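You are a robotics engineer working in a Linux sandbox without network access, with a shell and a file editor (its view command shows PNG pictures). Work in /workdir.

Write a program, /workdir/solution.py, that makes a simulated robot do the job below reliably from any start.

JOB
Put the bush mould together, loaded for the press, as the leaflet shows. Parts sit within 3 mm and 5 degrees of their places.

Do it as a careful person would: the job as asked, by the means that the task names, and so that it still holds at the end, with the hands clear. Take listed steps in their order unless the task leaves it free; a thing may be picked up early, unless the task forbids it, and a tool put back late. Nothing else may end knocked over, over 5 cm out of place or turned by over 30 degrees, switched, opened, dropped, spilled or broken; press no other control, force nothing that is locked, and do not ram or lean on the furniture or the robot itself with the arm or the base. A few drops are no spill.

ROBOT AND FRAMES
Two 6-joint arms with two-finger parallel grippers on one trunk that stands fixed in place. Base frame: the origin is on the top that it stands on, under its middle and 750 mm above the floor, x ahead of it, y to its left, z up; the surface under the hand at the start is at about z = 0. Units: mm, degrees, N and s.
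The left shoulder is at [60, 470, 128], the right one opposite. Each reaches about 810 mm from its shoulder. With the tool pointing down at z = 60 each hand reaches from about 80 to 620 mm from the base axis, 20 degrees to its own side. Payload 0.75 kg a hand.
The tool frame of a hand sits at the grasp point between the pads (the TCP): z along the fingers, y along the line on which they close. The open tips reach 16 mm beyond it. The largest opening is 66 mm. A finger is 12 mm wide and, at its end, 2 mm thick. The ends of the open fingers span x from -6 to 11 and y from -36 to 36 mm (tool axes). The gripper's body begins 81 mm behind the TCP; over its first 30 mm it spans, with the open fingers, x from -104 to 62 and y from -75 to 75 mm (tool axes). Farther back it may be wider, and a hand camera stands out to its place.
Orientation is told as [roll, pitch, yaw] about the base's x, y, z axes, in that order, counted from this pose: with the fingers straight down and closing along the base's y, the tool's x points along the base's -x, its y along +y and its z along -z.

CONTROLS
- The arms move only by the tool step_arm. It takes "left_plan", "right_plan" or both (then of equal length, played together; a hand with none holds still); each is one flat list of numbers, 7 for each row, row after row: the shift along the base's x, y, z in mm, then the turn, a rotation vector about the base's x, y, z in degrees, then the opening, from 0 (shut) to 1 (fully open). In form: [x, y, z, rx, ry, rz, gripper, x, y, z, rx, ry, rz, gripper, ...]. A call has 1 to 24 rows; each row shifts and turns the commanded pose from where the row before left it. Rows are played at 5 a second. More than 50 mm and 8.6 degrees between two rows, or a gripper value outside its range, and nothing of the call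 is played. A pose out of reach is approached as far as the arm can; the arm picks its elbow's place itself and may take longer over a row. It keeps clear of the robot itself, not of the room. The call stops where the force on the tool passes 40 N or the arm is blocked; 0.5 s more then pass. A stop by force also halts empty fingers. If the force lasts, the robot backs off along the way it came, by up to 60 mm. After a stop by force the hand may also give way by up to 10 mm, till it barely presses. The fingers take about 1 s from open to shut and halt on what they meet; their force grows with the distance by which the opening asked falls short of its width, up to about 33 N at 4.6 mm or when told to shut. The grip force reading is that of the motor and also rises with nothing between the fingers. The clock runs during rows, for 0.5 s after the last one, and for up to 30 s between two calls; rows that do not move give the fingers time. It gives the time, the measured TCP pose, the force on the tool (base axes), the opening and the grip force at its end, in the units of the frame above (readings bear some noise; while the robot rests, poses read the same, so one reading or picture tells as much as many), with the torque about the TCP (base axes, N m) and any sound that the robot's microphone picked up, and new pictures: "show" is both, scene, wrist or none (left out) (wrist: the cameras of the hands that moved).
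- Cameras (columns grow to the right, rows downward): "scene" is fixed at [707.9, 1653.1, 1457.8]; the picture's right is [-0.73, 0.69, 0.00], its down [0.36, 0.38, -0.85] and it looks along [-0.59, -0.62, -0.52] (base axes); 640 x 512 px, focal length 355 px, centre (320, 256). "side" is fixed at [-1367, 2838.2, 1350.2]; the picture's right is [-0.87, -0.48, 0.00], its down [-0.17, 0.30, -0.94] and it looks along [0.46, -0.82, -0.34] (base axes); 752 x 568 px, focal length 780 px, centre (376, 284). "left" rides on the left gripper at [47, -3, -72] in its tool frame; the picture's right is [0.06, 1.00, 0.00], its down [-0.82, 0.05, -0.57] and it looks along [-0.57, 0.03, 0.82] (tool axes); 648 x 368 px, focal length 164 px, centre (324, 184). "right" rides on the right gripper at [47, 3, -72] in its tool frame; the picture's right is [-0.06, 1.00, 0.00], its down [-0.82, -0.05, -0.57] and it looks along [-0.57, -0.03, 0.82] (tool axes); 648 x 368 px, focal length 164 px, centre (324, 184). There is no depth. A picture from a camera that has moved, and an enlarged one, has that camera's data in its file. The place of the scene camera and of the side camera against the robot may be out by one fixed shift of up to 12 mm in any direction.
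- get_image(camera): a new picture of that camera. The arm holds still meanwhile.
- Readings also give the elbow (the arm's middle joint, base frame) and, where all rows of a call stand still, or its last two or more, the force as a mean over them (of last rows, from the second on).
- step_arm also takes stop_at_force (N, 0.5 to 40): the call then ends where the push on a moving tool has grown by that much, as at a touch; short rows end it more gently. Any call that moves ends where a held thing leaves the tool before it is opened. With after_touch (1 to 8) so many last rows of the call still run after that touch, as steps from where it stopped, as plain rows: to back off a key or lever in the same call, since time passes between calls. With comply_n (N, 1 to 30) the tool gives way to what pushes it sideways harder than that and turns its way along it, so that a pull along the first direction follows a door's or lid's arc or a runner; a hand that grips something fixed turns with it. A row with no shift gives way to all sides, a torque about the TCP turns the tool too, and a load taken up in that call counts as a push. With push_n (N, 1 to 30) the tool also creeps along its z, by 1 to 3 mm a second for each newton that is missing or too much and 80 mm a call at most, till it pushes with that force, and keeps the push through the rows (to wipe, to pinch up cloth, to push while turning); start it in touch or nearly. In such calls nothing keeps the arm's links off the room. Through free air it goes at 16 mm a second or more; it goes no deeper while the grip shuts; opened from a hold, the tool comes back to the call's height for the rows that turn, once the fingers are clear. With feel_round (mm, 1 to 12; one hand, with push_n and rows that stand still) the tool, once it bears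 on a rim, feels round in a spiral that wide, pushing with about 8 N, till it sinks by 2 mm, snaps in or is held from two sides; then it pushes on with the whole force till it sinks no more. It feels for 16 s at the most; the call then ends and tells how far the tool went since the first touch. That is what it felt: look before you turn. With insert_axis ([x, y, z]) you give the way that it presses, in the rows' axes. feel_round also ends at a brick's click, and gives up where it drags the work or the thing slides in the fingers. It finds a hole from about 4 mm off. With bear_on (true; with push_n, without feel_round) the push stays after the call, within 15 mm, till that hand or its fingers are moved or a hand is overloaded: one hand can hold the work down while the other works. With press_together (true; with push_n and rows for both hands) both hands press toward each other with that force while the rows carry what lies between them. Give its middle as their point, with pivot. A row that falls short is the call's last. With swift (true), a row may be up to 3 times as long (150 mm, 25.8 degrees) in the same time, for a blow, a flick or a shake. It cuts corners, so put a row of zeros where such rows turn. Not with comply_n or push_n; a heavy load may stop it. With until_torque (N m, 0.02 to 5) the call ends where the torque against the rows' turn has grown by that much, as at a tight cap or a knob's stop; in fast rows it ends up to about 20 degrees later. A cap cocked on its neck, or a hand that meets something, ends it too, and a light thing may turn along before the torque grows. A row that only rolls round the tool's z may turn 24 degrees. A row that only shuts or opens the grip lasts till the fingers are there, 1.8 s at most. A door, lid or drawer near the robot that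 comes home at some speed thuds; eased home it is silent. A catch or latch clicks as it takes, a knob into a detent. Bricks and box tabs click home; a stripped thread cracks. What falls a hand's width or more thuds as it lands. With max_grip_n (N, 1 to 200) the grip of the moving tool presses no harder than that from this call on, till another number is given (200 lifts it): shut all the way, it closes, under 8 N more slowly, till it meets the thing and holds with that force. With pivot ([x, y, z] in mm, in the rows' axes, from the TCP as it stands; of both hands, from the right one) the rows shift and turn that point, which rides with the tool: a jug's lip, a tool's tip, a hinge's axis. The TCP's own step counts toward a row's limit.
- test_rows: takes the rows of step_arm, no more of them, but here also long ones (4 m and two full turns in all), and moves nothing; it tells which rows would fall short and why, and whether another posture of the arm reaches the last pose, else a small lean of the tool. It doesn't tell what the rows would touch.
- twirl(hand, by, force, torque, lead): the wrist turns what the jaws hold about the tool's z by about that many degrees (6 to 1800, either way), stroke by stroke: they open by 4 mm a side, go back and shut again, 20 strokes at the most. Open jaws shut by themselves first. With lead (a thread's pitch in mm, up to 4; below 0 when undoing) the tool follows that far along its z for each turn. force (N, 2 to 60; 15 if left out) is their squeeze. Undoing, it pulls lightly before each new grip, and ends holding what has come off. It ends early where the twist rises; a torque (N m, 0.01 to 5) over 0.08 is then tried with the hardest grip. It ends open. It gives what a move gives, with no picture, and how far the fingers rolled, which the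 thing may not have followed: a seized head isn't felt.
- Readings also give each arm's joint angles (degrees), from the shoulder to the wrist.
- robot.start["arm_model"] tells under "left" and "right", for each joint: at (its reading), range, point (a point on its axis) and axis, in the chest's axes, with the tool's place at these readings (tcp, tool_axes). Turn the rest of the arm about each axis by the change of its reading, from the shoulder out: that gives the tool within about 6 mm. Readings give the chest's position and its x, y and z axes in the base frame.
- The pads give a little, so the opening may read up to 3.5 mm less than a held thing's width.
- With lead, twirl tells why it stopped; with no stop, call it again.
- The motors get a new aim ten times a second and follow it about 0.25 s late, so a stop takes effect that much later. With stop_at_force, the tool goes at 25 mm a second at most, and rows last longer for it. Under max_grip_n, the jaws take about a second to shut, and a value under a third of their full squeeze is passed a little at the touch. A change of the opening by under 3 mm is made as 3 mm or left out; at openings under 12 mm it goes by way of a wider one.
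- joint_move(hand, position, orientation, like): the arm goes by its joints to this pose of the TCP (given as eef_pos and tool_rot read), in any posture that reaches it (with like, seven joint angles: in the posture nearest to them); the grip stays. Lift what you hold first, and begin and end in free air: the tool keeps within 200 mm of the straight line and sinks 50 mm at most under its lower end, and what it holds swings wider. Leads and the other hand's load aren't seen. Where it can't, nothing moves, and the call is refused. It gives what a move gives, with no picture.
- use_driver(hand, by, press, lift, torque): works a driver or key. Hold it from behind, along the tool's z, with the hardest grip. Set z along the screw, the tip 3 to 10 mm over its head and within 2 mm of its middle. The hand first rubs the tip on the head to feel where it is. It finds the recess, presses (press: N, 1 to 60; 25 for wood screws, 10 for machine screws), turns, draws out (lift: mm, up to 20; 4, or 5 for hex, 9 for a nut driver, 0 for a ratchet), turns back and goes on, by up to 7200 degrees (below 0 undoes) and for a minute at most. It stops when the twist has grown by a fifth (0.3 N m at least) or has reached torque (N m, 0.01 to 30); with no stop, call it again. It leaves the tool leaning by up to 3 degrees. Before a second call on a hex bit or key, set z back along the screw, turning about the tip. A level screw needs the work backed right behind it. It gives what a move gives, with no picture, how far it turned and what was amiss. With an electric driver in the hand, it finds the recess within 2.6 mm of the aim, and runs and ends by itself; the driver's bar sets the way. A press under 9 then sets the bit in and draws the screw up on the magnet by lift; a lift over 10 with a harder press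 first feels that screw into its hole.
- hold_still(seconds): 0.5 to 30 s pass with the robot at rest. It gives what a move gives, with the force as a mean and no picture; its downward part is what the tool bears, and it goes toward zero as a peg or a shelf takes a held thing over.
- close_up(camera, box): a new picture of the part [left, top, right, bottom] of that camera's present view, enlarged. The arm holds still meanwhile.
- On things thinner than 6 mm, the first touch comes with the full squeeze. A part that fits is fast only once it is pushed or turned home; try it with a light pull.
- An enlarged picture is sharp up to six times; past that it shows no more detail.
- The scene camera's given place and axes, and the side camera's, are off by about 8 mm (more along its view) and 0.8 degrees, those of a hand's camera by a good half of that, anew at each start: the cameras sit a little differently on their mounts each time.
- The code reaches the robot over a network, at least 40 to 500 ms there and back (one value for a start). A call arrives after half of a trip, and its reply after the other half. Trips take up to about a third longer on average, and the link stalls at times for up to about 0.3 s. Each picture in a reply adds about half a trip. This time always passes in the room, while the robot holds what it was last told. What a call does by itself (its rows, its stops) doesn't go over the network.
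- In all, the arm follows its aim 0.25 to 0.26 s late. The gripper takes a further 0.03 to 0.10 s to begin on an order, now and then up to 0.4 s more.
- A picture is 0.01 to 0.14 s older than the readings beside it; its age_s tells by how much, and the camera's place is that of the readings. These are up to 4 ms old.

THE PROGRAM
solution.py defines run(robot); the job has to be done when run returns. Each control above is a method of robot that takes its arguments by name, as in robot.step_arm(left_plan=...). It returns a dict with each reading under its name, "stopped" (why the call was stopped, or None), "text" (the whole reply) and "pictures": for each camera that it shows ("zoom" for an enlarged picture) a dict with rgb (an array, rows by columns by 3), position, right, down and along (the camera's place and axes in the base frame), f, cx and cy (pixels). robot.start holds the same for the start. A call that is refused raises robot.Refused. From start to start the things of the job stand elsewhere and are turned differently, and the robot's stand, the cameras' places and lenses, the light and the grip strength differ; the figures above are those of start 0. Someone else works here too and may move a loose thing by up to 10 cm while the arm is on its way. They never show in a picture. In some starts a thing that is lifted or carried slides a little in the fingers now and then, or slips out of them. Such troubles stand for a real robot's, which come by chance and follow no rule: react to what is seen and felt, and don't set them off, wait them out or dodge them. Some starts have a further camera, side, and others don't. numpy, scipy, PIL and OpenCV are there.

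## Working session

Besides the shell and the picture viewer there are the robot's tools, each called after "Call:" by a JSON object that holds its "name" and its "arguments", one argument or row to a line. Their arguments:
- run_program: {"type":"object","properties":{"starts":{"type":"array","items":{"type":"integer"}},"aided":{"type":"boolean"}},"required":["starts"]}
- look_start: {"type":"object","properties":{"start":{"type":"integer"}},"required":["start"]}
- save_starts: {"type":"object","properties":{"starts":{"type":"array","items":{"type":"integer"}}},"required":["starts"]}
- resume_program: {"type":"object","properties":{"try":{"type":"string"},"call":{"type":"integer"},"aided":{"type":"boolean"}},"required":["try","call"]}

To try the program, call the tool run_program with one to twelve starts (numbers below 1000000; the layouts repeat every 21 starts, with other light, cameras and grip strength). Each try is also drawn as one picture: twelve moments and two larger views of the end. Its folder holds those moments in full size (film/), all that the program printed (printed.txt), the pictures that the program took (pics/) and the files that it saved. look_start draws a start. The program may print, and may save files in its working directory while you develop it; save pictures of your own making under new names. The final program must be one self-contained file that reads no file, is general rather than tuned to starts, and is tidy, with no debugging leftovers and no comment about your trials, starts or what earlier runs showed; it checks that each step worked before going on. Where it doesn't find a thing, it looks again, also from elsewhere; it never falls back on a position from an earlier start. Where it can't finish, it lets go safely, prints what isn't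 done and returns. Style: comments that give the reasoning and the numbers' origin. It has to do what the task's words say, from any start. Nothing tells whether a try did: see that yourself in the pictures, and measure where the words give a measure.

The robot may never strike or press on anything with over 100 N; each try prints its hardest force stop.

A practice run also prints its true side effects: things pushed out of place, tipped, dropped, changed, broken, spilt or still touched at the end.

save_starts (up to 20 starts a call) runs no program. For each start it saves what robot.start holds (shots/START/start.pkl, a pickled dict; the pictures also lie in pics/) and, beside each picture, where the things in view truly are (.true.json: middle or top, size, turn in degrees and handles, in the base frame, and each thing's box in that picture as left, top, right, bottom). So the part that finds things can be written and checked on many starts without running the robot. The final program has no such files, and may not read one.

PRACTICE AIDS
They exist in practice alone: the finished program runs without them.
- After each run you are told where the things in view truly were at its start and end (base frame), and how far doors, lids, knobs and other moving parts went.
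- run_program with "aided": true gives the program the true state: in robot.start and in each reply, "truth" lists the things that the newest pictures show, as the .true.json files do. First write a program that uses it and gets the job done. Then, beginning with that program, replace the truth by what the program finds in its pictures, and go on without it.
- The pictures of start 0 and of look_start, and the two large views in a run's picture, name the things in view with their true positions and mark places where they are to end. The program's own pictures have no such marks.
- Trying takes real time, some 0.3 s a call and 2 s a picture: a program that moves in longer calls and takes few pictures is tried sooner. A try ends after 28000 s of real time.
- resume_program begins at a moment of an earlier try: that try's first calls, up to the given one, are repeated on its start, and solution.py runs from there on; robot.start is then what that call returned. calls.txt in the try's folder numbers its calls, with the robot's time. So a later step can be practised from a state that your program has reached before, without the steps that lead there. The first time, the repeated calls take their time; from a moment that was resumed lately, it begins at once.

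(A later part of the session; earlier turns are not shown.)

```bash
cd /workdir; cat src/40_bench.py
```

```text
# ---------------------------------------------------------------- the bench

BENCH = np.array([(-140, -560), (660, 475)])     # what the hands reach, short of the next job's things
LEAFLETS = np.array([(300, -400), (750, 850)])   # where a leaflet's foot could be in their way
ROUGH = np.r_[[4 * DEG] * 3, 20, 20, 15]         # how far off an uncalibrated camera may be
LYING_FLAT = np.r_[0.3 * DEG, 0.3 * DEG, 1, 30, 30, 1.0]
FOUND = 0.5     # merit from which a match counts; other things reach about 0.4, a part 0.6 to 0.9
PACE = 32       # mm a row between places: brisk, yet the lagging joints cut corners by little


def level(base):
    return flat(*base[:2, 3], BASE.height / 2, yaw_of(base))


def has_colour(kind, T, views, others):
    """Black parts have a quarter of the top's brightness, brass has half its share of blue."""
    if not kind.colour:
        return True
    tints = np.vstack([view.tints(kind.shape, T, others) for view in views])
    if not len(tints):
        return False
    if kind.colour == "black":
        return np.percentile(tints.mean(1), 25) < 0.42
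    return np.percentile(tints[:, 2] / (tints[:, 0] + 0.01), 25) < 0.7


def has_hollows(kind, T, views, others):
    """The three plates have one outline; the cavities or the pot between the guide holes tell them
    apart. Half of these edges or more show on the right plate, a third at most on another."""
    if kind not in (CAVITY_PLATE, POT_PLATE):
        return True
    hollows, edges = solid_shape(*kind.shape.solids), kind.shape.sharp
    hollows.sharp = edges[(np.abs(edges[:, 0, :2]) < (70, 25)).all(1)]
    return fit(hollows, T, views, LYING_FLAT / 100, 0.7, 0.7, others).score > 0.4


class Bench:
    """Both arms and what is known to stand where."""

    def __init__(self, robot):
        self.robot = robot
        self.arms = [Arm(robot, "left"), Arm(robot, "right")]
        self.own = [Body(MAST, np.eye(4))] + [Body(ARM_FOOT, flat(*arm.shoulder[:2])) for arm in self.arms]
        self.base = None
        self.mould = [Body(BASE, np.eye(4))]    # the base and the parts in it, in the base's frame
        self.scenery, self.loose = [], []
        self.misses = []        # matches that have been followed up: one that comes up again is likely false
        self.floor = 100.0      # a hand in transit keeps ROOMY above this: at first the guide pins
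        self.stock_known = False
        self.surveys, self.enough = 0, FOUND
        self.active = None

    def built(self, base=None):
        return [Body(body.kind, (self.base if base is None else base) @ body.T) for body in self.mould]

    def bodies(self):
        return self.own + self.scenery + self.loose + ([] if self.base is None else self.built())

    def forget(self):
        """Until the bench has been seen again, there may even be a plate on top of the guide pins."""
        self.floor, self.stock_known = 120.0, False

    # -- getting about

    def travel(self, arm, T):
        """Straight up out of tight places, across, and straight down to T; the other arm makes way."""
        if self.active not in (None, arm):
            self.park(self.active)
        self.active = arm
        obstacles = Obstacles(solids_of(self.bodies()))

        def room(q):
            moving = hand_solids(arm.tool(q), max(arm.opening, arm.grip), arm.held)
            return min(obstacles.clearance(moving), lowest(moving) - self.floor)

        out, down = climb(arm, arm.q, room), climb(arm, arm.reach(T), room)[::-1]
        if not arm.aim_known:
            arm.follow(arm.timed(out, 10))
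            arm.reset_aim()
            out = [arm.q]
        legs = [(out, 12), ([out[-1]] + way(arm, out[-1], down[0], room), PACE), (down, 12)]
        arm.follow(np.vstack([arm.timed(leg[1:], pace, leg[0]) for leg, pace in legs if len(leg) > 1]), rest=2)
        if norm(gap(arm.tool(), T)[3:]) > 25:       # friction alone leaves it up to 18 mm off
            raise Surprise("something holds the %s hand back" % arm.name)

    def park(self, arm):
        self.travel(arm, pose(attitude(0, 0), (230, arm.side * 380, 220)))
        self.active = None

    # -- calibration

    def sight_base(self, arm, view):
        """Find the base in a whole picture, then measure it in an enlarged one."""
        starts = candidates(BASE.shape, BASE.rest, np.pi, [view], *BENCH, 4)
        rough = best(fit(BASE.shape, T, [view], ROUGH, 6) for T in starts)
        if rough.merit() < 0.55:
            return None
        view = arm.picture(apply(rough.T, BASE.shape.corners()))
        match = best(fit(BASE.shape, rough.T, [view], ROUGH, reach) for reach in (1.5, 3, 6))
        return (view, match) if match.merit() > 0.65 else None

    def sight_fingertips(self, arm):
        shape = fingertips_shape(arm.opening)
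        view = arm.picture(apply(arm.tool(), shape.sharp[:, 0]), 10)
        starts = [view.tool @ pose(p=shift) for shift in itertools.product((-4, 0, 4), (-4, 0, 4), (-4, 4))]
        match = best(fit(shape, T, [view], np.r_[[0.5 * DEG] * 3, 5, 5, 5], 3, 0.2, None, view.tool) for T in starts)
        return [sighting(view, match)] if match.score > 0.72 else []

    def calibrate(self):
        """Each hand's camera looks at the mould base from seven sides, and at its own fingers."""
        sightings, fingertips = [], []

        def add(view, match):
            match.T = facing(match.T, self.base)
            sightings.append(sighting(view, match))
            self.base = calibrate(self.arms, sightings, fingertips, self.base)

        for arm in self.arms:
            arm.reset_aim()
            self.park(arm)
        for arm in self.arms:
            for x in (260, 140, 380):
                self.travel(arm, pose(attitude(0, 0), (x, arm.side * 60, 220)))
                found = self.sight_base(arm, arm.picture())
                if found:
                    break
            else:
                raise Trouble("the %s hand's camera doesn't find the mould base" % arm.name)
            if self.base is None:
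                self.base = level(facing(found[1].T, flat(0, 0, 0, -np.pi / 2)))
            fingertips += self.sight_fingertips(arm)
            add(*found)
            outward = np.arctan2(*(self.base[:3, 3] - arm.shoulder)[1::-1])
            for yaw, lean, distance, beyond in ((70, 0, 230, -70), (0, 12, 210, -30), (-80, 0, 230, -70),
                                                (-35, 30, 230, 0), (35, 35, 290, 0), (0, 20, 270, -70)):
                R = attitude(outward + yaw * DEG, lean * DEG)
                target = self.base[:3, 3] + beyond * np.array([np.cos(outward), np.sin(outward), 0])
                T = pose(R, target - R @ (arm.mount[:3, 3] + distance * np.array([-0.1, 0, 1])))
                if arm.solve(T) is None:
                    continue
                self.travel(arm, T)
                view, near = arm.picture(apply(self.base, BASE.shape.corners()), 20), self.base[:2, 3]
                starts = candidates(BASE.shape, BASE.rest, np.pi, [view], near - 30, near + 30, 2) + [self.base]
                match = best(fit(BASE.shape, T, [view], ROUGH, reach) for T in starts for reach in (2, 5))
                if match.merit() > FOUND:
                    add(view, match)
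            fingertips += self.sight_fingertips(arm)
        self.base = calibrate(self.arms, sightings, fingertips, self.base)

    # -- what stands where

    def survey(self):
        """Each camera sees its side of the bench strip by strip, from other places each time.

        The fingers are in the picture's lower half, so the upper one is taken, enlarged twice.
        """
        ahead, aside, inward = ((0, 200, 0), (-25, 130, 25), (20, 290, -20))[self.surveys % 3]
        self.surveys += 1
        views, half = [], np.array([WIDTH, HEIGHT]) / 4
        obstacles = Obstacles(solids_of(self.bodies()))
        for arm in sorted(self.arms, key=lambda arm: arm is not self.active):
            arm.grip = MAX_OPENING
            for x, lean in ((390, 25), (370, 0), (230, 0), (130, -8), (125, -30)):
                T = pose(attitude(-arm.side * inward * DEG, lean * DEG), (x + ahead, arm.side * aside, 200))
                if arm.solve(T) is not None and obstacles.clearance(hand_solids(T, MAX_OPENING)) > ROOMY:
                    self.travel(arm, T)
                    views += [arm.enlarged(half * (i, 1) + (shift, 0), half) for i, shift in ((1, 12), (3, -12))]
        return views

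    def recognise(self, kind, starts, views, count, reach=2.5, sunk=False, enough=None):
        """Up to `count` things of a kind that the views show near the poses `starts`. They can't
        be where another thing is, unless they are `sunk` in the mould or the pin block."""
        known = self.bodies()
        taken, found = self.loose if sunk else known, []
        matches = [fit(kind.shape, T, views, LYING_FLAT, reach, 0.7, known)
                   for T in starts if not overlaps(Body(kind, T), taken)]
        for match, miss in itertools.product(matches, self.misses):
            match.score -= 0.1 * (miss.kind is kind and norm((match.T - miss.T)[:3, 3]) < 8)
        for match in sorted(matches, key=Match.merit, reverse=True):
            body = Body(kind, match.T)
            if (len(found) < count and match.merit() > (enough or self.enough) and not overlaps(body, taken + found)
                    and has_colour(kind, match.T, views, known) and has_hollows(kind, match.T, views, known)):
                found.append(body)
        return found

    def search(self, kind, rest, views, count, area=BENCH):
        """Things of a kind that lie as `rest`. A small outline fits in many places, so many are tried."""
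        yaws = 0 if kind.is_round and tilt_of(rest) < 1 else np.pi
        starts = candidates(kind.shape, rest, yaws, views, *area, 8 if kind.length > 100 else 70)
        found = self.recognise(kind, starts, views, count)
        if tilt_of(rest) > 1:
            # Seen from one side only, a standing pin looks like one that lies with an end at its foot.
            upright = shifted(kind.rest, (rest[2, 3] - kind.width / 2) * UP)
            ends = [flat(*apply(body.T, along * kind.height * UP)[:2]) @ upright
                    for body in found for along in np.linspace(-0.6, 0.6, 13)]
            standing = self.recognise(kind, ends, views, count)
            found = standing + [body for body in found if not overlaps(body, standing)]
        return found[:count]

    def dropped_in(self, place, views):
        """A part that left the hand over its place may have dropped right in, or part of the way.

        Down there few of its edges show, and a charge's are lost against the pot's walls; but there
        are few poses to try, so a weak match of the right colour is worth a close look.
        """
        seat, heights = self.base @ place.T, [] if place.kind is CHARGE else np.arange(5, place.entry, 5)
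        return (self.recognise(place.kind, [seat @ flat(x, 0) for x in (0, 6, -6)], views, 1, sunk=True, enough=0.37)
                or self.recognise(place.kind, [shifted(seat, z * UP) for z in heights], views, 1, sunk=True))

    def identify(self, views, places):
        """Find the mould, the scenery and the parts for `places`; returns those that are missing."""
        mould, wanted = Assembly(self.mould), [place.kind for place in places]
        match = fit(mould, self.base, views, LYING_FLAT, 3, 0.7)
        if match.merit() < FOUND:
            starts = candidates(BASE.shape, BASE.rest, np.pi, views, *BENCH, 8)
            match = best([match] + [fit(mould, facing(T, self.base), views, LYING_FLAT, 3, 0.7) for T in starts])
        self.base = level(match.T)
        # Not every survey shows all the scenery (least of all the next job's leaflet), yet it is still there.
        blocks, leaflets = ([body for body in self.scenery if body.kind is kind] for kind in (BLOCK, LEAFLET))
        self.scenery, self.loose = [], []
        blocks = self.search(BLOCK, BLOCK.rest, views, 1) or blocks
        self.scenery += blocks
        # Only a leaflet's foot line lies level, and that tells little of where it ends.
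        feet = candidates(LEAFLET.shape, flat(0, 0, 0, -30 * DEG), 60 * DEG, views, *LEAFLETS, 16)
        starts = [T @ flat(x, y) for T in feet for x in (0, 7, 14) for y in (-16, 0, 16)]
        found = self.recognise(LEAFLET, starts, views, 2, 4)
        self.scenery += (found + [body for body in leaflets if not overlaps(body, found)])[:2]

        def missing(kind):
            return wanted.count(kind) - sum(body.kind is kind for body in self.loose)

        if places and places[0].fetched:
            self.loose += self.dropped_in(places[0], views)
        # Large things come first, as their edges mimic small ones.
        kinds = sorted(dict.fromkeys(wanted), key=lambda kind: -kind.length)
        for kind in kinds:
            if kind is GUIDE_PIN:
                starts = [block.T @ place for block in blocks for place in BLOCK_PLACES]
                self.loose += self.recognise(kind, starts, views, missing(kind), sunk=True)
            else:
                self.loose += self.search(kind, kind.rest, views, missing(kind))
        # What has slipped from a hand may lie on its side, or on top of something.
        supports = [(0.0, BENCH)]
        for body in self.built() + blocks + self.loose:
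            if body.kind.length > 100:
                corners = apply(body.T, body.shape.corners())
                supports.append((corners[:, 2].max(), (corners[:, :2].min(0), corners[:, :2].max(0))))
        for (height, area), kind in itertools.product(supports, kinds):
            lying = [pose(turn([0, np.pi / 2, 0]), kind.width / 2 * UP)] if kind.is_round else []
            for rest in lying + [kind.rest]:
                if missing(kind):
                    self.loose += self.search(kind, shifted(rest, height * UP), views, missing(kind), area)
        return [kind for kind in kinds if missing(kind)]

    def take_stock(self, places):
        """While a part is missing, look from elsewhere and take ever weaker matches: a close look
        comes before any grasp."""
        views = []
        for self.enough in (FOUND, FOUND - 0.03, FOUND - 0.07):
            views += self.survey()
            if not self.identify(views, places):
                break
        # From now on it is enough to keep above the small parts (41 mm), wherever someone moves them.
        self.floor, self.stock_known = 32.0, True
```

```bash
cd /workdir; cat src/30_arm.py; ls src
```

```text
# ---------------------------------------------------------------- an arm

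JOINTS = [0, 1, 3, 4, 5, 6]         # the third of the seven readings is a dummy
# Half the band in which each joint stays put by friction, and the band's middle (measured with
# 2 mm steps). The shoulder's are for the wrist 400 mm out, and grow with that distance.
FRICTION = np.array([0.14, 0.64, 0.38, 0.15, 0.15, 0.13]) * DEG
SAG = np.array([0, -0.8, -0.37, 0, 0, 0]) * DEG
# How far a joint gives for each N mm, from its lag under a load and against a stop.
GIVE = np.array([0.25, 0.25, 0.2, 0.4, 0.4, 1.0]) * DEG / 1000
# How far off the readings may be: six joint zeros, the camera's mount, the arm's foot.
ERROR_SPREAD = np.r_[np.array([1, 1, 1, 3, 2, 2]) * DEG, [0.4 * DEG] * 3, [4.0] * 3,
                     [0.3 * DEG] * 3, 3.0, 3.0, 1.0]
# Joint ranges clear of the postures in which a small step of the tool is a large one of the
# joints: the arm stretched or folded, the wrist straight or over the shoulder.
EASY = np.array([(-60, -58, 16, -100, 20, -180), (150, 180, 166, 100, 180, 180)])
REST = 1        # rows without a shift that end a move, as the arm follows 0.25 s late


class Arm:
    """One arm: where its tool truly is, and moves that allow for its joints' friction."""

    def __init__(self, robot, name):
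        self.robot, self.name = robot, name
        self.side = 1 if name == "left" else -1
        start, model = robot.start, robot.start["arm_model"][name]
        chest = pose(np.array(start["chest axes"]).T, start["chest position"])
        self.axes = unit(np.array(model["axis"])[JOINTS] @ chest[:3, :3].T)
        self.points = apply(chest, np.array(model["point"])[JOINTS])
        self.zero = np.array(model["at"])[JOINTS] * DEG
        low, high = np.array(model["range"])[JOINTS].T
        self.limits = np.array([np.maximum(low + 4, EASY[0]), np.minimum(high - 4, EASY[1])]) * DEG
        u, _, v = np.linalg.svd(np.array(model["tool_axes"]).T)
        self.home = chest @ pose(u @ v, model["tcp"])
        self.shoulder = self.points[1]
        self.read(start)
        picture = start["pictures"][name]
        u, _, v = np.linalg.svd(np.array([picture[k] for k in ("right", "down", "along")]).T)
        self.told_mount = inverse(self.home) @ pose(u @ v, picture["position"])
        self.set_errors(np.zeros(18))
        self.aim, self.aim_known = None, False
        self.grip = MAX_OPENING
        self.held = None        # a Body, with its pose in the tool frame
        # Command minus reading for each joint: the band's middle and half width, learnt on the way.
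        self.band = np.c_[SAG, FRICTION]
        self.doubt = np.array([np.diag([0.7 * DEG, 0.3 * h]) ** 2 for h in FRICTION])
        self.heading = np.zeros(6)

    # -- kinematics

    def chain(self, q):
        """The tool pose that joint readings q stand for, and its Jacobian as nudges."""
        R, t, axes, points = np.eye(3), np.zeros(3), [], []
        for axis, point, angle in zip(self.axes, self.points, q - self.zero):
            axes.append(R @ axis)
            points.append(R @ point + t)
            R = R @ turn(axis * angle)
            t = points[-1] - R @ point
        T = pose(R, t) @ self.home
        return T, np.c_[axes, np.cross(axes, T[:3, 3] - points)].T

    def set_errors(self, errors):
        self.errors = errors
        self.mount = nudge(self.told_mount, errors[6:12])
        foot = pose(p=self.points[0])
        self.foot = nudge(foot, errors[12:]) @ inverse(foot)

    def tool(self, q=None):
        """Where the tool truly is at readings q (now, if none are given)."""
        return self.foot @ self.chain((self.q if q is None else q) + self.errors[:6])[0]

    def solve(self, T, seed=None):
        """The readings at which the tool truly is at T, or None if it can't get there."""
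        goal = inverse(self.foot) @ T
        q = self.rough(goal) if seed is None else seed + self.errors[:6]
        if q is None:
            return None
        for _ in range(12):
            now, J = self.chain(q)
            miss = gap(goal, now)
            if norm(miss[3:]) < 0.02 and norm(miss[:3]) < 1e-4:
                q = q - self.errors[:6]
                return q if self.slack(q) > 0 else None
            q = q + np.clip(np.linalg.lstsq(J, miss, rcond=None)[0], -0.5, 0.5)
        return None

    def wrist(self, T):
        """From the shoulder to the wrist, with the tool at T."""
        return apply(T @ inverse(self.home), self.points[4]) - self.shoulder

    def rough(self, T):
        """Elbow-up joint angles for T in closed form, taking the links' offsets as small."""
        wrist = self.wrist(T)
        upper, fore = self.points[2] - self.shoulder, self.points[4] - self.points[2]
        a, b, c = norm(upper), norm(fore), norm(wrist)
        if not 0.2 * (a + b) < c < a + b - 1:
            return None

        def rise(v):
            return np.arctan2(v[2], norm(v[:2]))

        lift = rise(wrist) + np.arccos((a * a + c * c - b * b) / (2 * a * c))
        bend = np.arccos((c * c - a * a - b * b) / (2 * a * b))
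        q = self.zero.copy()
        q[0] += self.axes[0, 2] * wrap(np.arctan2(wrist[1], wrist[0]) - np.arctan2(fore[1], fore[0]))
        q[1] -= lift - np.arctan2(upper[2], upper[:2] @ unit(fore[:2]))
        q[2] += bend - np.arccos(unit(upper) @ unit(fore))
        for _ in range(6):
            now, J = self.chain(q)
            q[3:] += np.clip(np.linalg.lstsq(J[:3, 3:], gap(T, now)[:3], rcond=None)[0], -0.8, 0.8)
        q[5] = wrap(q[5])
        return q

    def slack(self, q):
        """Degrees left to the nearest of the limits that this program keeps to."""
        return np.minimum(q - self.limits[0], self.limits[1] - q).min() / DEG

    # -- moves

    def read(self, reply):
        """Joint angles from a reply: the angles (0.04 degrees of noise) and the pose (0.15 mm)."""
        name = self.name
        q = np.array(reply[name + "_joint angles"])[JOINTS] * DEG
        R = Rotation.from_euler("xyz", reply[name + "_tool_rot"], degrees=True).as_matrix()
        T, J = self.chain(q)
        weights = 1 / np.r_[[0.04 * DEG] * 3, [0.15] * 3] ** 2
        miss = gap(pose(R @ FINGERS_DOWN, reply[name + "_eef_pos"]), T)
        self.q = q + np.linalg.solve(J.T * weights @ J + np.eye(6) / (0.04 * DEG) ** 2, J.T * weights @ miss)
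        self.opening = reply[name + "_opening"]
        self.force = np.array(reply[name + "_contact_force"])

    def play(self, aims, rest=REST, **options):
        """Send commanded poses as rows."""
        rows, aim = [], self.aim
        for new in list(aims) + [aims[-1]] * rest:
            step = gap(new, aim)
            parts = int(max(norm(step[3:]) / 48, norm(step[:3]) / (8.3 * DEG))) + 1
            rows += [np.r_[step[3:] / parts, step[:3] / parts / DEG, self.grip / MAX_OPENING]] * parts
            aim = new
        for i in range(0, len(rows), 24):
            reply = self.robot.step_arm(**{self.name + "_plan": np.ravel(rows[i:i + 24]).tolist()}, **options)
            self.read(reply)
            short = [line for line in reply["text"].splitlines() if "out of reach" in line]
            if reply["stopped"] or short:
                self.aim, self.aim_known = self.chain(self.q + self.band[:, 0] * self.lever(self.q))[0], False
                raise Trouble("the %s arm was stopped: %s" % (self.name, reply["stopped"] or short[0]))
        self.aim = aim

    def lever(self, q):
        return np.array([1, max(0.4, norm(self.wrist(self.chain(q)[0])[:2]) / 400), 1, 1, 1, 1])

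    def follow(self, path, rest=REST, free=True, push=0.0):
        """Take the joints through the readings in `path`, a row each.

        A joint trails its command by the edge of its friction band, so the command leads by
        that much in the direction in which the joint has to go. It also leads by what each
        joint gives under the load, less a `push` (N) that then acts straight down. After a move
        through `free` air, what the joints still trail by corrects the bands.
        """
        begin, last, aims = self.q.copy(), self.q, []
        lift = (self.held.kind.weight if self.held else 0) - push
        for q in path:
            moving = np.abs(q - last) > 0.02 * DEG
            self.heading = np.where(moving, np.sign(q - last), self.heading)
            last = np.where(moving, q, last)
            command = q + (self.band[:, 0] + self.heading * self.band[:, 1]) * self.lever(q)
            aims.append(self.chain(command + GIVE * self.chain(q)[1][5] * lift)[0])
        self.play(aims, rest)
        if free and self.aim_known:
            self.learn((command - self.q) / self.lever(self.q), np.abs(self.q - begin).max())

    def learn(self, lag, travel):
        """A Kalman step for each joint's band; the bands drift with the posture."""
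        drift = 0.15 * DEG + min(0.02 * travel, 0.2 * DEG)
        for j in range(6):
            P = self.doubt[j] + np.diag([drift, 0.15 * drift]) ** 2
            H = np.array([1.0, self.heading[j]])
            gain = P @ H / (H @ P @ H + (0.05 * DEG) ** 2)
            self.band[j] += gain * (lag[j] - H @ self.band[j])
            self.doubt[j] = P - np.outer(gain, H @ P)
        self.band[:, 1] = np.clip(self.band[:, 1], 0.3 * FRICTION, 2 * FRICTION)

    def timed(self, corners, pace, start=None):
        """Rows along straight joint moves through `corners`: at most `pace` mm or pace / 5
        degrees of the tool to a row, easing in and out."""
        corners = np.array([self.q if start is None else start] + list(corners))
        steps = [gap(self.tool(b), self.tool(a)) for a, b in zip(corners, corners[1:])]
        turns = np.abs(np.diff(corners, axis=0)).max(1) / DEG
        marks = np.r_[0, np.cumsum([max(norm(s[3:]), 5 * t, 1e-6) for s, t in zip(steps, turns)])]
        count = int(marks[-1] / pace) + 3
        speed = np.minimum(1, np.minimum(np.arange(count) + 1, count - np.arange(count) - 0.5) / 2.5)
        at = np.cumsum(speed) / speed.sum() * marks[-1]
        return np.array([np.interp(at, marks, column) for column in corners.T]).T

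    def reach(self, T, seed=None):
        q = self.solve(T, seed)
        if q is None:
            raise Trouble("a pose is out of the %s arm's reach" % self.name)
        return q

    def slide(self, T, pace=8.0, free=True, push=0.0):
        """Take the tool to T in a straight line; a short one is a single row, which strays least."""
        begin, path = self.tool(), [self.q]
        way = gap(T, begin)
        count = int(max(norm(way[3:]), 200 * norm(way[:3])) / pace) + 1
        for i in range(1, count + 1):
            path.append(self.reach(nudge(begin, way * i / count), path[-1]))
        self.follow(path[1:], REST + (pace > 8), free, push)

    def step(self, T, points, free=True, push=0.0):
        """One short row towards T that puts the tool's `points` on their vertical lines.

        To turn back one of the three large joints, its command has to jump across the friction
        band (10 mm and more at the tool), and it lands a millimetre off. So these only go on,
        and the wrist makes up the rest by leaning the tool some tenths of a degree.
        """
        now, J = self.tool(), self.chain(self.q + self.errors[:6])[1]
        rows, wanted = [J[:3] / (0.7 * DEG)], [gap(T, now)[:3] / (0.7 * DEG)]
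        for point in points:
            weights = 1 / np.array([0.15, 0.15, 0.7])
            rows.append(weights[:, None] * (J[3:] + np.cross(J[:3].T, now[:3, :3] @ point).T))
            wanted.append(weights * (apply(T, point) - apply(now, point)))
        going = self.heading * (1, 1, 1, 0, 0, 0)
        bounds = np.where(going > 0, 0, -np.inf), np.where(going < 0, 0, np.inf)
        change = lsq_linear(np.vstack(rows), np.concatenate(wanted), bounds, "bvls").x
        self.follow([self.q + change], REST + 1, free, push)

    def off_line(self, T, points):
        """How far the tool's `points` are beside where they would be at T."""
        return np.linalg.norm((apply(self.tool(), points) - apply(T, points))[:, :2], axis=1).max()

    def approach(self, T, points, within):
        """Bring the tool down to T in steps, until its `points` are `within` so many mm of their line.

        Every joint arrives from the side from which it will go on downwards: what it trails by
        at one step is what it will trail by at the next.
        """
        first = self.reach(shifted(T, 6 * UP), self.q)
        ahead = self.reach(T, first) - first
        side = np.where(np.abs(ahead) > 0.03 * DEG, np.sign(ahead), np.where(first > self.q, 1, -1))
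        run_up = side * np.maximum(np.abs(ahead), 0.3 * DEG)
        self.follow(np.vstack([self.timed([first - 1.5 * run_up], 14), first - np.outer((0.9, 0.3), run_up)]))
        for height in (3,) + (0,) * 7:
            self.step(shifted(T, height * UP), points)
            if not height and self.off_line(T, points) < within and self.tool()[2, 3] < T[2, 3] + 2:
                break
        if max(self.off_line(T, points), self.tool()[2, 3] - T[2, 3]) > 7:
            raise Surprise("the %s hand meets something on its way down" % self.name)

    def haul(self, shift, push=0.0):
        """Take the fingertips sideways against friction. The soft joints pull with about 1 N for
        each mm by which the command leads, so that lead is built up by a mm at a time."""
        goal, lead = shifted(self.tool(), shift), np.zeros(3)
        for _ in range(10):
            self.step(shifted(goal, lead), [TIP], False, push)
            miss = (apply(goal, TIP) - apply(self.tool(), TIP)) * (1, 1, 0)
            if norm(miss) < 0.7:
                break
            lead += miss / max(1.0, norm(miss))
        self.relax()

    def relax(self):
        """Take any push off, lest the hand drop when it lets go."""
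        self.follow([self.q], free=False)

    def reset_aim(self):
        """Rows shift a commanded pose that no reading tells. After a joint move it is known."""
        self.aim = self.chain(self.q + self.band[:, 0] * self.lever(self.q))[0]
        angles = Rotation.from_matrix(self.aim[:3, :3] @ FINGERS_DOWN).as_euler("xyz", degrees=True)
        self.read(self.robot.joint_move(hand=self.name, position=self.aim[:3, 3].tolist(), orientation=angles.tolist(),
                                        like=np.insert(self.q / DEG, 2, 0).tolist()))
        self.aim_known = True

    def set_grip(self, opening, **options):
        """A row that only works the fingers lasts until they are there."""
        self.grip = float(np.clip(opening, 0, MAX_OPENING))
        self.play([self.aim], **options)

    # -- pictures

    def picture(self, points=None, margin=12.0):
        """A picture enlarged on `points` and `margin` mm round them (six times at the most)."""
        if points is None:
            return View(self, self.robot.get_image(camera=self.name)["pictures"][self.name])
        local = apply(inverse(self.tool() @ self.mount), points)
        depth = np.maximum(local[:, 2:], 20)
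        uv, edge = local[:, :2] / depth * FOCAL + (WIDTH / 2, HEIGHT / 2), margin * FOCAL / depth
        size = np.array([WIDTH, HEIGHT])
        low, high = np.clip((uv - edge).min(0), 0, size), np.clip((uv + edge).max(0), 0, size)
        half = max(1 / 6, ((high - low) / size).max()) * size / 2
        return self.enlarged(np.clip((low + high) / 2, half, size - half), half)

    def enlarged(self, middle, half):
        box = [int(round(v)) for v in np.r_[middle - half, middle + half]]
        return View(self, self.robot.close_up(camera=self.name, box=box)["pictures"]["zoom"])


def calibrate(arms, sightings, fingertips, base):
    """Fit both arms' errors and the base's pose to what the cameras saw.

    `sightings` are (view, match) of the mould base and `fingertips` the same of the hands' own
    fingers; each match holds its pose and information relative to the camera.
    """
    def residuals(x):
        for i, arm in enumerate(arms):
            arm.set_errors(x[18 * i:18 * i + 18] * ERROR_SPREAD)
        T = flat(x[36], x[37], base[2, 3], x[38] / 100)
        out = [x[:36]]
        out += [root @ gap(inverse(view.arm.tool(view.q) @ view.arm.mount) @ T, seen)
                for view, seen, root in sightings]
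        out += [root @ gap(inverse(view.arm.mount), seen) for view, seen, root in fingertips]
        return np.concatenate(out)

    start = np.r_[np.concatenate([arm.errors / ERROR_SPREAD for arm in arms]), base[:2, 3], 100 * yaw_of(base)]
    result = least_squares(residuals, start, loss="soft_l1", f_scale=2.5, max_nfev=12)
    residuals(result.x)     # leaves the arms with the errors that were found
    return flat(result.x[36], result.x[37], base[2, 3], result.x[38] / 100)


def sighting(view, match):
    """A match relative to its camera, with the root of its information for `calibrate`.

    The readings' own noise (0.2 mm, 0.05 degrees) limits what one picture can tell.
    """
    to_camera = np.kron(np.eye(2), view.camera[:3, :3].T)
    lever = np.eye(6)
    lever[3:, :3] = np.cross(np.eye(3), match.T[:3, 3] - view.camera[:3, 3]).T
    noise = lever @ np.diag(np.r_[[0.05 * DEG] * 3, [0.2] * 3] ** 2) @ lever.T
    covariance = np.linalg.inv(match.information + 1e-6 * np.eye(6)) + noise
    root = np.linalg.cholesky(np.linalg.inv(to_camera @ covariance @ to_camera.T)).T
    return view, inverse(view.camera) @ match.T, root

00_head.py
10_geom.py
15_parts.py
20_vision.py
30_arm.py
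35_room.py
40_bench.py
50_job.py
90_run.py
```

```bash
cd /workdir; cat dev/offline.py dev/st.py dev/tail_resume.py dev/tail_job.py dev/trace.py dev/x_drop.py; ls dev | tail -12; ls tools
```

```text
# load the sources as one module for offline work
import glob,pickle,sys,time,os
_src=''.join(open(f).read() for f in sorted(glob.glob('/workdir/src/[0-8]*.py')))
exec(compile(_src,'/workdir/dev/_all.py','exec'))
open('/workdir/dev/_all.py','w').write(_src)
np.set_printoptions(precision=2,suppress=True,linewidth=200)
class FakeRobot:
    def __init__(s,start): s.start=start
def tile(ims,cols):
    ims=list(ims)
    while len(ims)%cols: ims.append(np.zeros_like(ims[0]))
    return np.vstack([np.hstack(ims[i:i+cols]) for i in range(0,len(ims),cols)])
def show(ims,cols=3,name='/tmp/v.png'): cv2.imwrite(name,tile(ims,cols)[...,::-1])
def draw(view,shape,T,others=(),im=None,col=None):
    im=view.rgb.copy() if im is None else im
    P,uv,n=view.samples(shape,T,others)
    if len(P)==0: return im
    off,st=view.edge_peaks(uv,n,3);w=(st*np.exp(-.5*off**2)).max(1)
    for p,k in zip(uv,w):
        if 0<=p[0]<647 and 0<=p[1]<367: cv2.circle(im,(int(round(p[0])),int(round(p[1]))),1,col or ((0,255,0) if k>.4 else (255,0,0)),-1)
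    return im
def label(im,t): cv2.putText(im,t,(4,16),0,.5,(255,0,255),1,cv2.LINE_AA);return im
def unpack(r):
    if r.get('pictures'):
        r['pictures']={k:dict(v,rgb=cv2.imdecode(v['rgb'],1)) for k,v in r['pictures'].items()}
    return r
def load(run,pics=True):
    f=open(sorted(glob.glob(f'/workdir/runs/{run}*/log.pkl'),key=len)[0] if '/' not in run else run,'rb');start=unpack(pickle.load(f));log=[]
    while True:
        try: n,kw,r,tag=pickle.load(f)
        except Exception: break
        log.append((n,kw,unpack(r) if pics else r,tag))
    return start,log
class Replay:
    class Refused(Exception): pass
    def __init__(s,run): s.start,s.log=load(run);s.i=0
    def __getattr__(s,name):
        def call(**kw):
            n,k,r,tag=s.log[s.i]
            if n!=name: raise RuntimeError(f'replay diverged at {s.i}: {name} vs {n}')
            s.i+=1;s.last=r;return r
        return call
def views_of(run,errors=None):
    """all views of a log: list of (index, tag, view); arms calibrated from the untagged pictures"""
    start,log=load(run);rb=FakeRobot(start);arms={n:Arm(rb,n) for n in('left','right')};V=[]
    for i,(n,kw,r,tag) in enumerate(log):
        if 'left_eef_pos' in r:
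            for a in arms.values():
                if a.name+'_plan' in kw or kw.get('hand')==a.name: a.read(r)
        elif n in('close_up','get_image'):
            v=View(arms[kw['camera']],list(r['pictures'].values())[0]);v.truth=r.get('truth');V.append((i,tag,v))
    cache=f'/workdir/dev/cal_{run}.pkl'
    if not os.path.exists(cache):
        B=None;S=[];F=[]
        for i,tag,v in V:
            if tag: break
            v.update()
            if v.f<170: 
                m=best(fit(BASE.shape,T,[v],ROUGH,6) for T in candidates(BASE.shape,BASE.rest,np.pi,[v],*BENCH,4));guess=m.T
                if B is None and m.merit()>.55: B=flat(*m.T[:2,3],12,yaw_of(m.T))
                continue
            if v.free.mean()<.75 and abs(v.centre[0]-324)<30 and v.centre[1]>100 and v.centre[1]<270:
                sh=fingertips_shape(v.opening)
                m=best(fit(sh,v.tool@pose(p=d),[v],np.r_[[0.5*DEG]*3,5,5,5],3,.2,None,v.tool) for d in itertools.product((-4,0,4),(-4,0,4),(-4,4)))
                if m.score>.72: F.append(sighting(v,m));continue
            m=best(fit(BASE.shape,T,[v],ROUGH,k) for T in candidates(BASE.shape,BASE.rest,np.pi,[v],B[:2,3]-30,B[:2,3]+30,2)+[B] for k in(2,5))
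            if m.merit()>.6:
                m.T=m.T if m.T[:3,0]@B[:3,0]>0 else m.T@flat(0,0,0,np.pi)
                S.append(sighting(v,m));B=calibrate(list(arms.values()),S,F,B)
        B=calibrate(list(arms.values()),S,F,B);print(run,len(S),len(F))
        pickle.dump((B,[a.errors for a in arms.values()]),open(cache,'wb'))
    B,E=pickle.load(open(cache,'rb'))
    for a,e in zip(arms.values(),E): a.set_errors(e)
    for _,_,v in V: v.update()
    return start,log,arms,B,V
# offline access to a run's saved states and views
from offline import *
exec(open('/workdir/dev/trace.py').read()[open('/workdir/dev/trace.py').read().index('KINDS = '):].split('def _save')[0])
def job_at(run,call): return load_state(None,pickle.load(open('/workdir/runs/%s/states/%04d.pkl'%(run,call),'rb')))
def calls_of(run): return sorted(int(f[-8:-4]) for f in glob.glob('/workdir/runs/%s/states/*.pkl'%run))
_logs={}
def views_between(run,job,a,b):
    if run not in _logs: _logs[run]=load(run,False)[1]
    arms={x.name:x for x in job.arms};V=[]
    for i,(n,kw,r,tag) in enumerate(_logs[run][:b]):
        if 'left_eef_pos' in r:
            for x in job.arms:
                if x.name+'_plan' in kw or kw.get('hand')==x.name: x.read(r)
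        elif n in('close_up','get_image') and i+1>=a and kw['camera'] in arms:
            v=View(arms[kw['camera']],list(unpack(dict(r))['pictures'].values())[0]);v.call=i+1;v.truth=r.get('truth');V.append(v)
    return V
def run(robot):
    robot = TR['robot'] = Recorder(robot); TR['t0'] = time.time()
    import base64
    st = robot.start

    if st.get('time_s', 99) > 1:
        states = [pickle.loads(base64.b64decode(s)) for s in STATES]
        if 'left_joint angles' in st:
            state = min(states, key=lambda d: sum(norm(a['q'] / DEG - np.array(st[a['name'] + '_joint angles'])[JOINTS]) for a in d['arms']))
        else: state = states[0]
        job = load_state(robot, state)
        Job.__new__ = lambda cls, *a: job
        Job.__init__ = lambda s, r: None
        Job.calibrate = lambda s: None
    try: _run(robot)
    except Exception: print(traceback.format_exc()[-700:])
    _say('end')
_run = run
def run(robot):
    robot = TR['robot'] = Recorder(robot); TR['t0'] = time.time()
    try: _run(robot)
    except Exception: print(traceback.format_exc()[-700:])
    _say('end')
# tracing: wraps Job methods, prints what they measured, saves annotated pictures
import builtins, sys
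def print(*a, file=None, **k):
    builtins.print(*a, file=TR['out'], flush=True)
    if file is None: builtins.print(*a)
TR = dict(out=open('trace.txt', 'w'), n=0, dir='ann', t0=time.time(), robot=None, fits=[])
def _say(*a): print('[%4d %4.0fs]' % (len(TR['robot'].log) if hasattr(TR['robot'], 'f') else TR['robot'].i, time.time() - TR['t0']), *a, flush=True, file=TR['out'])
def _fmt(g): return '%s deg %s mm' % ((g[:3] / DEG).round(1), g[3:].round(1))
_fit = fit
def fit(shape, T, views, spread, reach=2.0, slop=0.25, others=(), prior=None):
    m = _fit(shape, T, views, spread, reach, slop, others, prior)
    if len(views) == 1: TR['fits'].append((shape, m, views[0], others, reach))
    return m
def _flush(name):
    fits, TR['fits'] = TR['fits'], []
    views = list(dict.fromkeys(f[2] for f in fits)); out = []
    for v in views:
        im = v.rgb.copy()
        for shape in dict.fromkeys(f[0] for f in fits if f[2] is v):
            _, m, _, others, _ = max((f for f in fits if f[0] is shape and f[2] is v), key=lambda f: f[1].merit())
            out.append('%.2f/%d' % (m.merit(), m.count))
            P, uv, n = v.samples(shape, m.T, others)
            if len(P):
                off, st = v.edge_peaks(uv, n, 4); w = (st * np.exp(-.5 * (off / max(1, .25 * v.scale(m.T[:3, 3]))) ** 2)).max(1)
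                for p, k in zip(uv, w): cv2.circle(im, (int(round(p[0])), int(round(p[1]))), 1, (0, 255, 0) if k > .4 else (255, 0, 0), -1)
        im = im[::-1, ::-1].copy(); cv2.putText(im, '%03d %s' % (TR['n'], name), (4, 16), 0, .5, (255, 0, 255), 1, cv2.LINE_AA)
        os.makedirs(TR['dir'], exist_ok=True); cv2.imwrite('%s/%03d_%s.jpg' % (TR['dir'], TR['n'], name.replace(' ', '_')), im[..., ::-1], [1, 92]); TR['n'] += 1
    return '#%d merits %s' % (TR['n'] - 1, ' '.join(out))
def _wrap(cls, name, after=None, before=None):
    f = getattr(cls, name)
    def g(self, *a, **k):
        ctx = before(self, *a) if before else None
        try: r = f(self, *a, **k)
        except Trouble as e:
            _say('  !', name, e, _flush(name + ' FAIL') if TR['fits'] else ''); raise
        if after: after(self, r, ctx, *a)
        return r
    setattr(cls, name, g)
def _cal(s, r, c): TR['fits'] = []; _say('calibrated', s.base[:2, 3].round(1), round(yaw_of(s.base) / DEG, 1), [(a.errors / np.r_[[DEG]*9, 1, 1, 1, [DEG]*3, 1, 1, 1]).round(1).tolist() for a in s.arms])
_wrap(Bench, 'calibrate', _cal)
def _id(s, r, c, *a): TR['fits'] = []; _say('stock: missing', [k.name for k in r], s.base[:2, 3].round(1), [(b.kind.name, b.T[:3, 3].round().astype(int).tolist()) + (('lying',) if tilt_of(b.T) > .5 else ()) for b in s.scenery + s.loose])
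_wrap(Bench, 'identify', _id)
_wrap(Job, 'plan', lambda s, p, c, pl: _say('PLAN', pl.kind.name, pl.T[0, 3], p.arm.name, 'from', p.body.T[:2, 3].round(), 'ease %.1f/%.1f lean %d' % (p.ease, p.then.ease, round(p.lean / DEG)), '' if hasattr(p.then, 'seat') else 'RELAY'))
_wrap(Job, 'look_at', lambda s, r, c, arm, b: _say('  look', _fmt(gap(b.T, c)), _flush('look ' + b.kind.name)), lambda s, arm, b: b.T)
_wrap(Job, 'pick', lambda s, r, c, p: _say('  picked: opening %.1f' % p.arm.opening, 'off', _fmt(gap(p.arm.held.T, grasp(p.body, p.yaw, p.lean)[1].T))))
_wrap(Job, 'look_in_hand', lambda s, r, c, arm, *a: _say('  in hand', _fmt(gap(arm.held.T, c))), lambda s, arm, *a: arm.held.T)
_wrap(Job, 'aim', lambda s, r, c, arm, pl: _say('  aim: base', _fmt(gap(r[1], s.base)), _flush('aim ' + pl.kind.name), (arm.q / DEG).round()))
_wrap(Arm, 'approach', lambda s, r, c, T, *a: None)
_wrap(Arm, 'step', lambda s, r, c, T, P, *a: _say('    step off %.2f z %.1f' % (s.off_line(T, P), s.tool()[2, 3]), _fmt(gap(s.tool(), T)), 'F', s.force, a[1:] or ''))
_wrap(Arm, 'slide', lambda s, r, c, T, *a: _say('    slide z %.1f' % s.tool()[2, 3], _fmt(gap(s.tool(), T)), 'F', s.force, a[2:]) if len(a) > 2 else None)
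_wrap(Job, 'lower', lambda s, r, c, arm, T, *a: _say('  lower:', r, _fmt(gap(arm.tool(), T)), 'F', arm.force))
def _meas(s, m, c, arm, pl):
    ms = [f[1] for f in TR['fits'] if f[0] is pl.kind.shape]
    _say('  SITS', pl.kind.name, _fmt(gap(m.T, pl.body.T)), 'home %.2f raised %.2f' % (ms[0].merit(), best(ms[1:]).merit()))
    TR['fits'] = [f for f in TR['fits'] if f[0] is not pl.kind.shape] + [(pl.kind.shape, Match(TR['base'] @ m.T, m.score, m.count)) + f[2:] for f in TR['fits'] if f[1] is m]
    _say('      ', _flush('verify ' + pl.kind.name))
_wrap(Job, 'measure', _meas)
_wrap(Job, 'verify')
_wrap(Job, 'look_at_mould', lambda s, r, *a: TR.update(base=r))
_wrap(Job, 'enter', lambda s, r, c, arm, T, *a: _say('  enter:', r))
_wrap(Job, 'stand', lambda s, r, c, *a: _say('  stood', _flush('stand')))
_wrap(Bench, 'travel', lambda s, r, c, arm, T: _say('    travel off', _fmt(gap(arm.tool(), T))) if norm(gap(arm.tool(), T)[3:]) > 6 else None)

KINDS = {k.name: k for k in list(globals().values()) if isinstance(k, Kind)}
def _pack(b): return None if b is None else (b.kind.name, b.T)
def _unpack(b): return None if b is None else Body(KINDS[b[0]], b[1])
def dump_state(s):
    arms = [{k: _pack(v) if k == 'held' else v for k, v in a.__dict__.items() if k != 'robot'} for a in s.arms]
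    return dict(arms=arms, base=s.base, floor=s.floor, surveys=s.surveys, stock_known=s.stock_known, left=len(s.to_do), placed=s.to_do[0].body is not None, fetched=s.to_do[0].fetched,
                active=s.active and s.active.name, **{k: [_pack(b) for b in getattr(s, k)] for k in ('own', 'mould', 'scenery', 'loose')})
def load_state(robot, d):
    s = Job.__new__(Job); s.robot = robot; s.arms = []; s.tried = []; s.misses = []; s.enough = FOUND
    for a in d['arms']:
        arm = Arm.__new__(Arm); arm.__dict__.update(a, robot=robot, held=_unpack(a['held'])); s.arms.append(arm)
    for k in ('base', 'floor', 'surveys', 'stock_known'): setattr(s, k, d[k])
    for k in ('own', 'mould', 'scenery', 'loose'): setattr(s, k, [_unpack(b) for b in d[k]])
    s.to_do = leaflet_places()[-d['left']:]; s.active = next((a for a in s.arms if a.name == d['active']), None)
    if d['placed']: s.to_do[0].body = s.mould[-1]
    s.to_do[0].fetched = d.get("fetched", False)
    return s
def _save(s, pl):
    if hasattr(TR['robot'], 'f'):
        os.makedirs('states', exist_ok=True); pickle.dump(dump_state(s), open('states/%04d.pkl' % len(TR['robot'].log), 'wb'))
_wrap(Job, 'fill', None, _save)
def _ch(s, r, c):
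    t = TR['robot'].truth if hasattr(TR['robot'], 'f') else None; t = (t['things'] if isinstance(t, dict) else t) or []
    pot = [x for x in t if x['name'] == 'pot plate']
    true = [(apply(inverse(flat(*pot[0]['centre'][:2], 0, yaw_of(s.base))), x['centre'])[:2].round(1).tolist(), float(np.round(wrap(x['yaw'] - yaw_of(s.base) / DEG, 180), 1))) for x in t if x['name'] == 'rubber charge' and x['centre'][2] > 50] if pot else ''
    TR['fits'] = []
    _say('  CHARGES', [((-s.base[:3, :3].T @ d)[:2].round(1).tolist(), float(np.round(wrap(yaw_of(T) - yaw_of(s.base), np.pi) / DEG, 1))) for T, d in r], 'true', true)
_wrap(Job, 'measure_charges', _ch)
_wrap(Job, 'drag', lambda s, r, c, T, d: _say('  dragged', (s.base[:3, :3].T @ d).round(1)))
_wrap(Job, 'thread', lambda s, r, c, *a: _say('  thread:', r, _flush('thread')))
_wrap(Job, 'shove', lambda s, r, c, pl, d: _say('  SHOVED', pl.kind.name, s.active and s.active.name, (s.base[:3, :3].T @ d).round(1)))
# injected faults: the first part of each kind is let fall just after it has entered, the second one just over its place
INJ = {}
_enter2 = Job.enter
def _tr(arm, kind):
    t = TR['robot'].get_image(camera=arm.name)['truth']; t = t['things'] if isinstance(t, dict) else t
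    return [(x['centre'], x['tilt']) for x in t if x['name'] == kind.name]
def _drop(s, arm, why):
    kind = arm.held.kind
    arm.set_grip(span(arm.held) + 6, rest=3); arm.set_grip(0, rest=2)
    _say('INJECT drop', why, kind.name, 'opening', arm.opening, _tr(arm, kind))
def _e(s, arm, mouth, leading, within):
    kind = arm.held.kind; key = (kind, s.to_do[0].T[0, 3])
    first = key not in INJ
    if first: INJ[key] = sum(k[0] is kind for k in INJ)
    if first and INJ[key] == 1:
        arm.approach(shifted(mouth, 2.5 * UP), leading, within); _drop(s, arm, 'over'); s.check_hold(arm)
    r = _enter2(s, arm, mouth, leading, within)
    if first and INJ[key] == 0 and r: _drop(s, arm, 'in')
    return r
Job.enter = _e
_aim2 = Job.aim
def _a(s, arm, pl):
    r = _aim2(s, arm, pl)
    if pl.kind is CHARGE and 'c' not in INJ.setdefault((0, 0), []):
        INJ[(0, 0)].append('c'); plan, base = r
        arm.slide(shifted(base @ plan.seat @ inverse(arm.held.T), (plan.height + 6) * UP)); _drop(s, arm, 'over')
    return r
Job.aim = _a
_persist2 = Job.persist
Job.persist = lambda s, action, tries, *a: _persist2(s, action, min(tries, 4), *a)
tail_move.py
tail_noise.py
tail_noise2.py
tail_resume.py
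tail_stop.py
tilt.py
trace.py
x_cock.py
x_drop.py
x_empty.py
x_lean.py
x_redo.py
brief.sh
lay.py
mont.py
off.py
pic.py
sub.py
```

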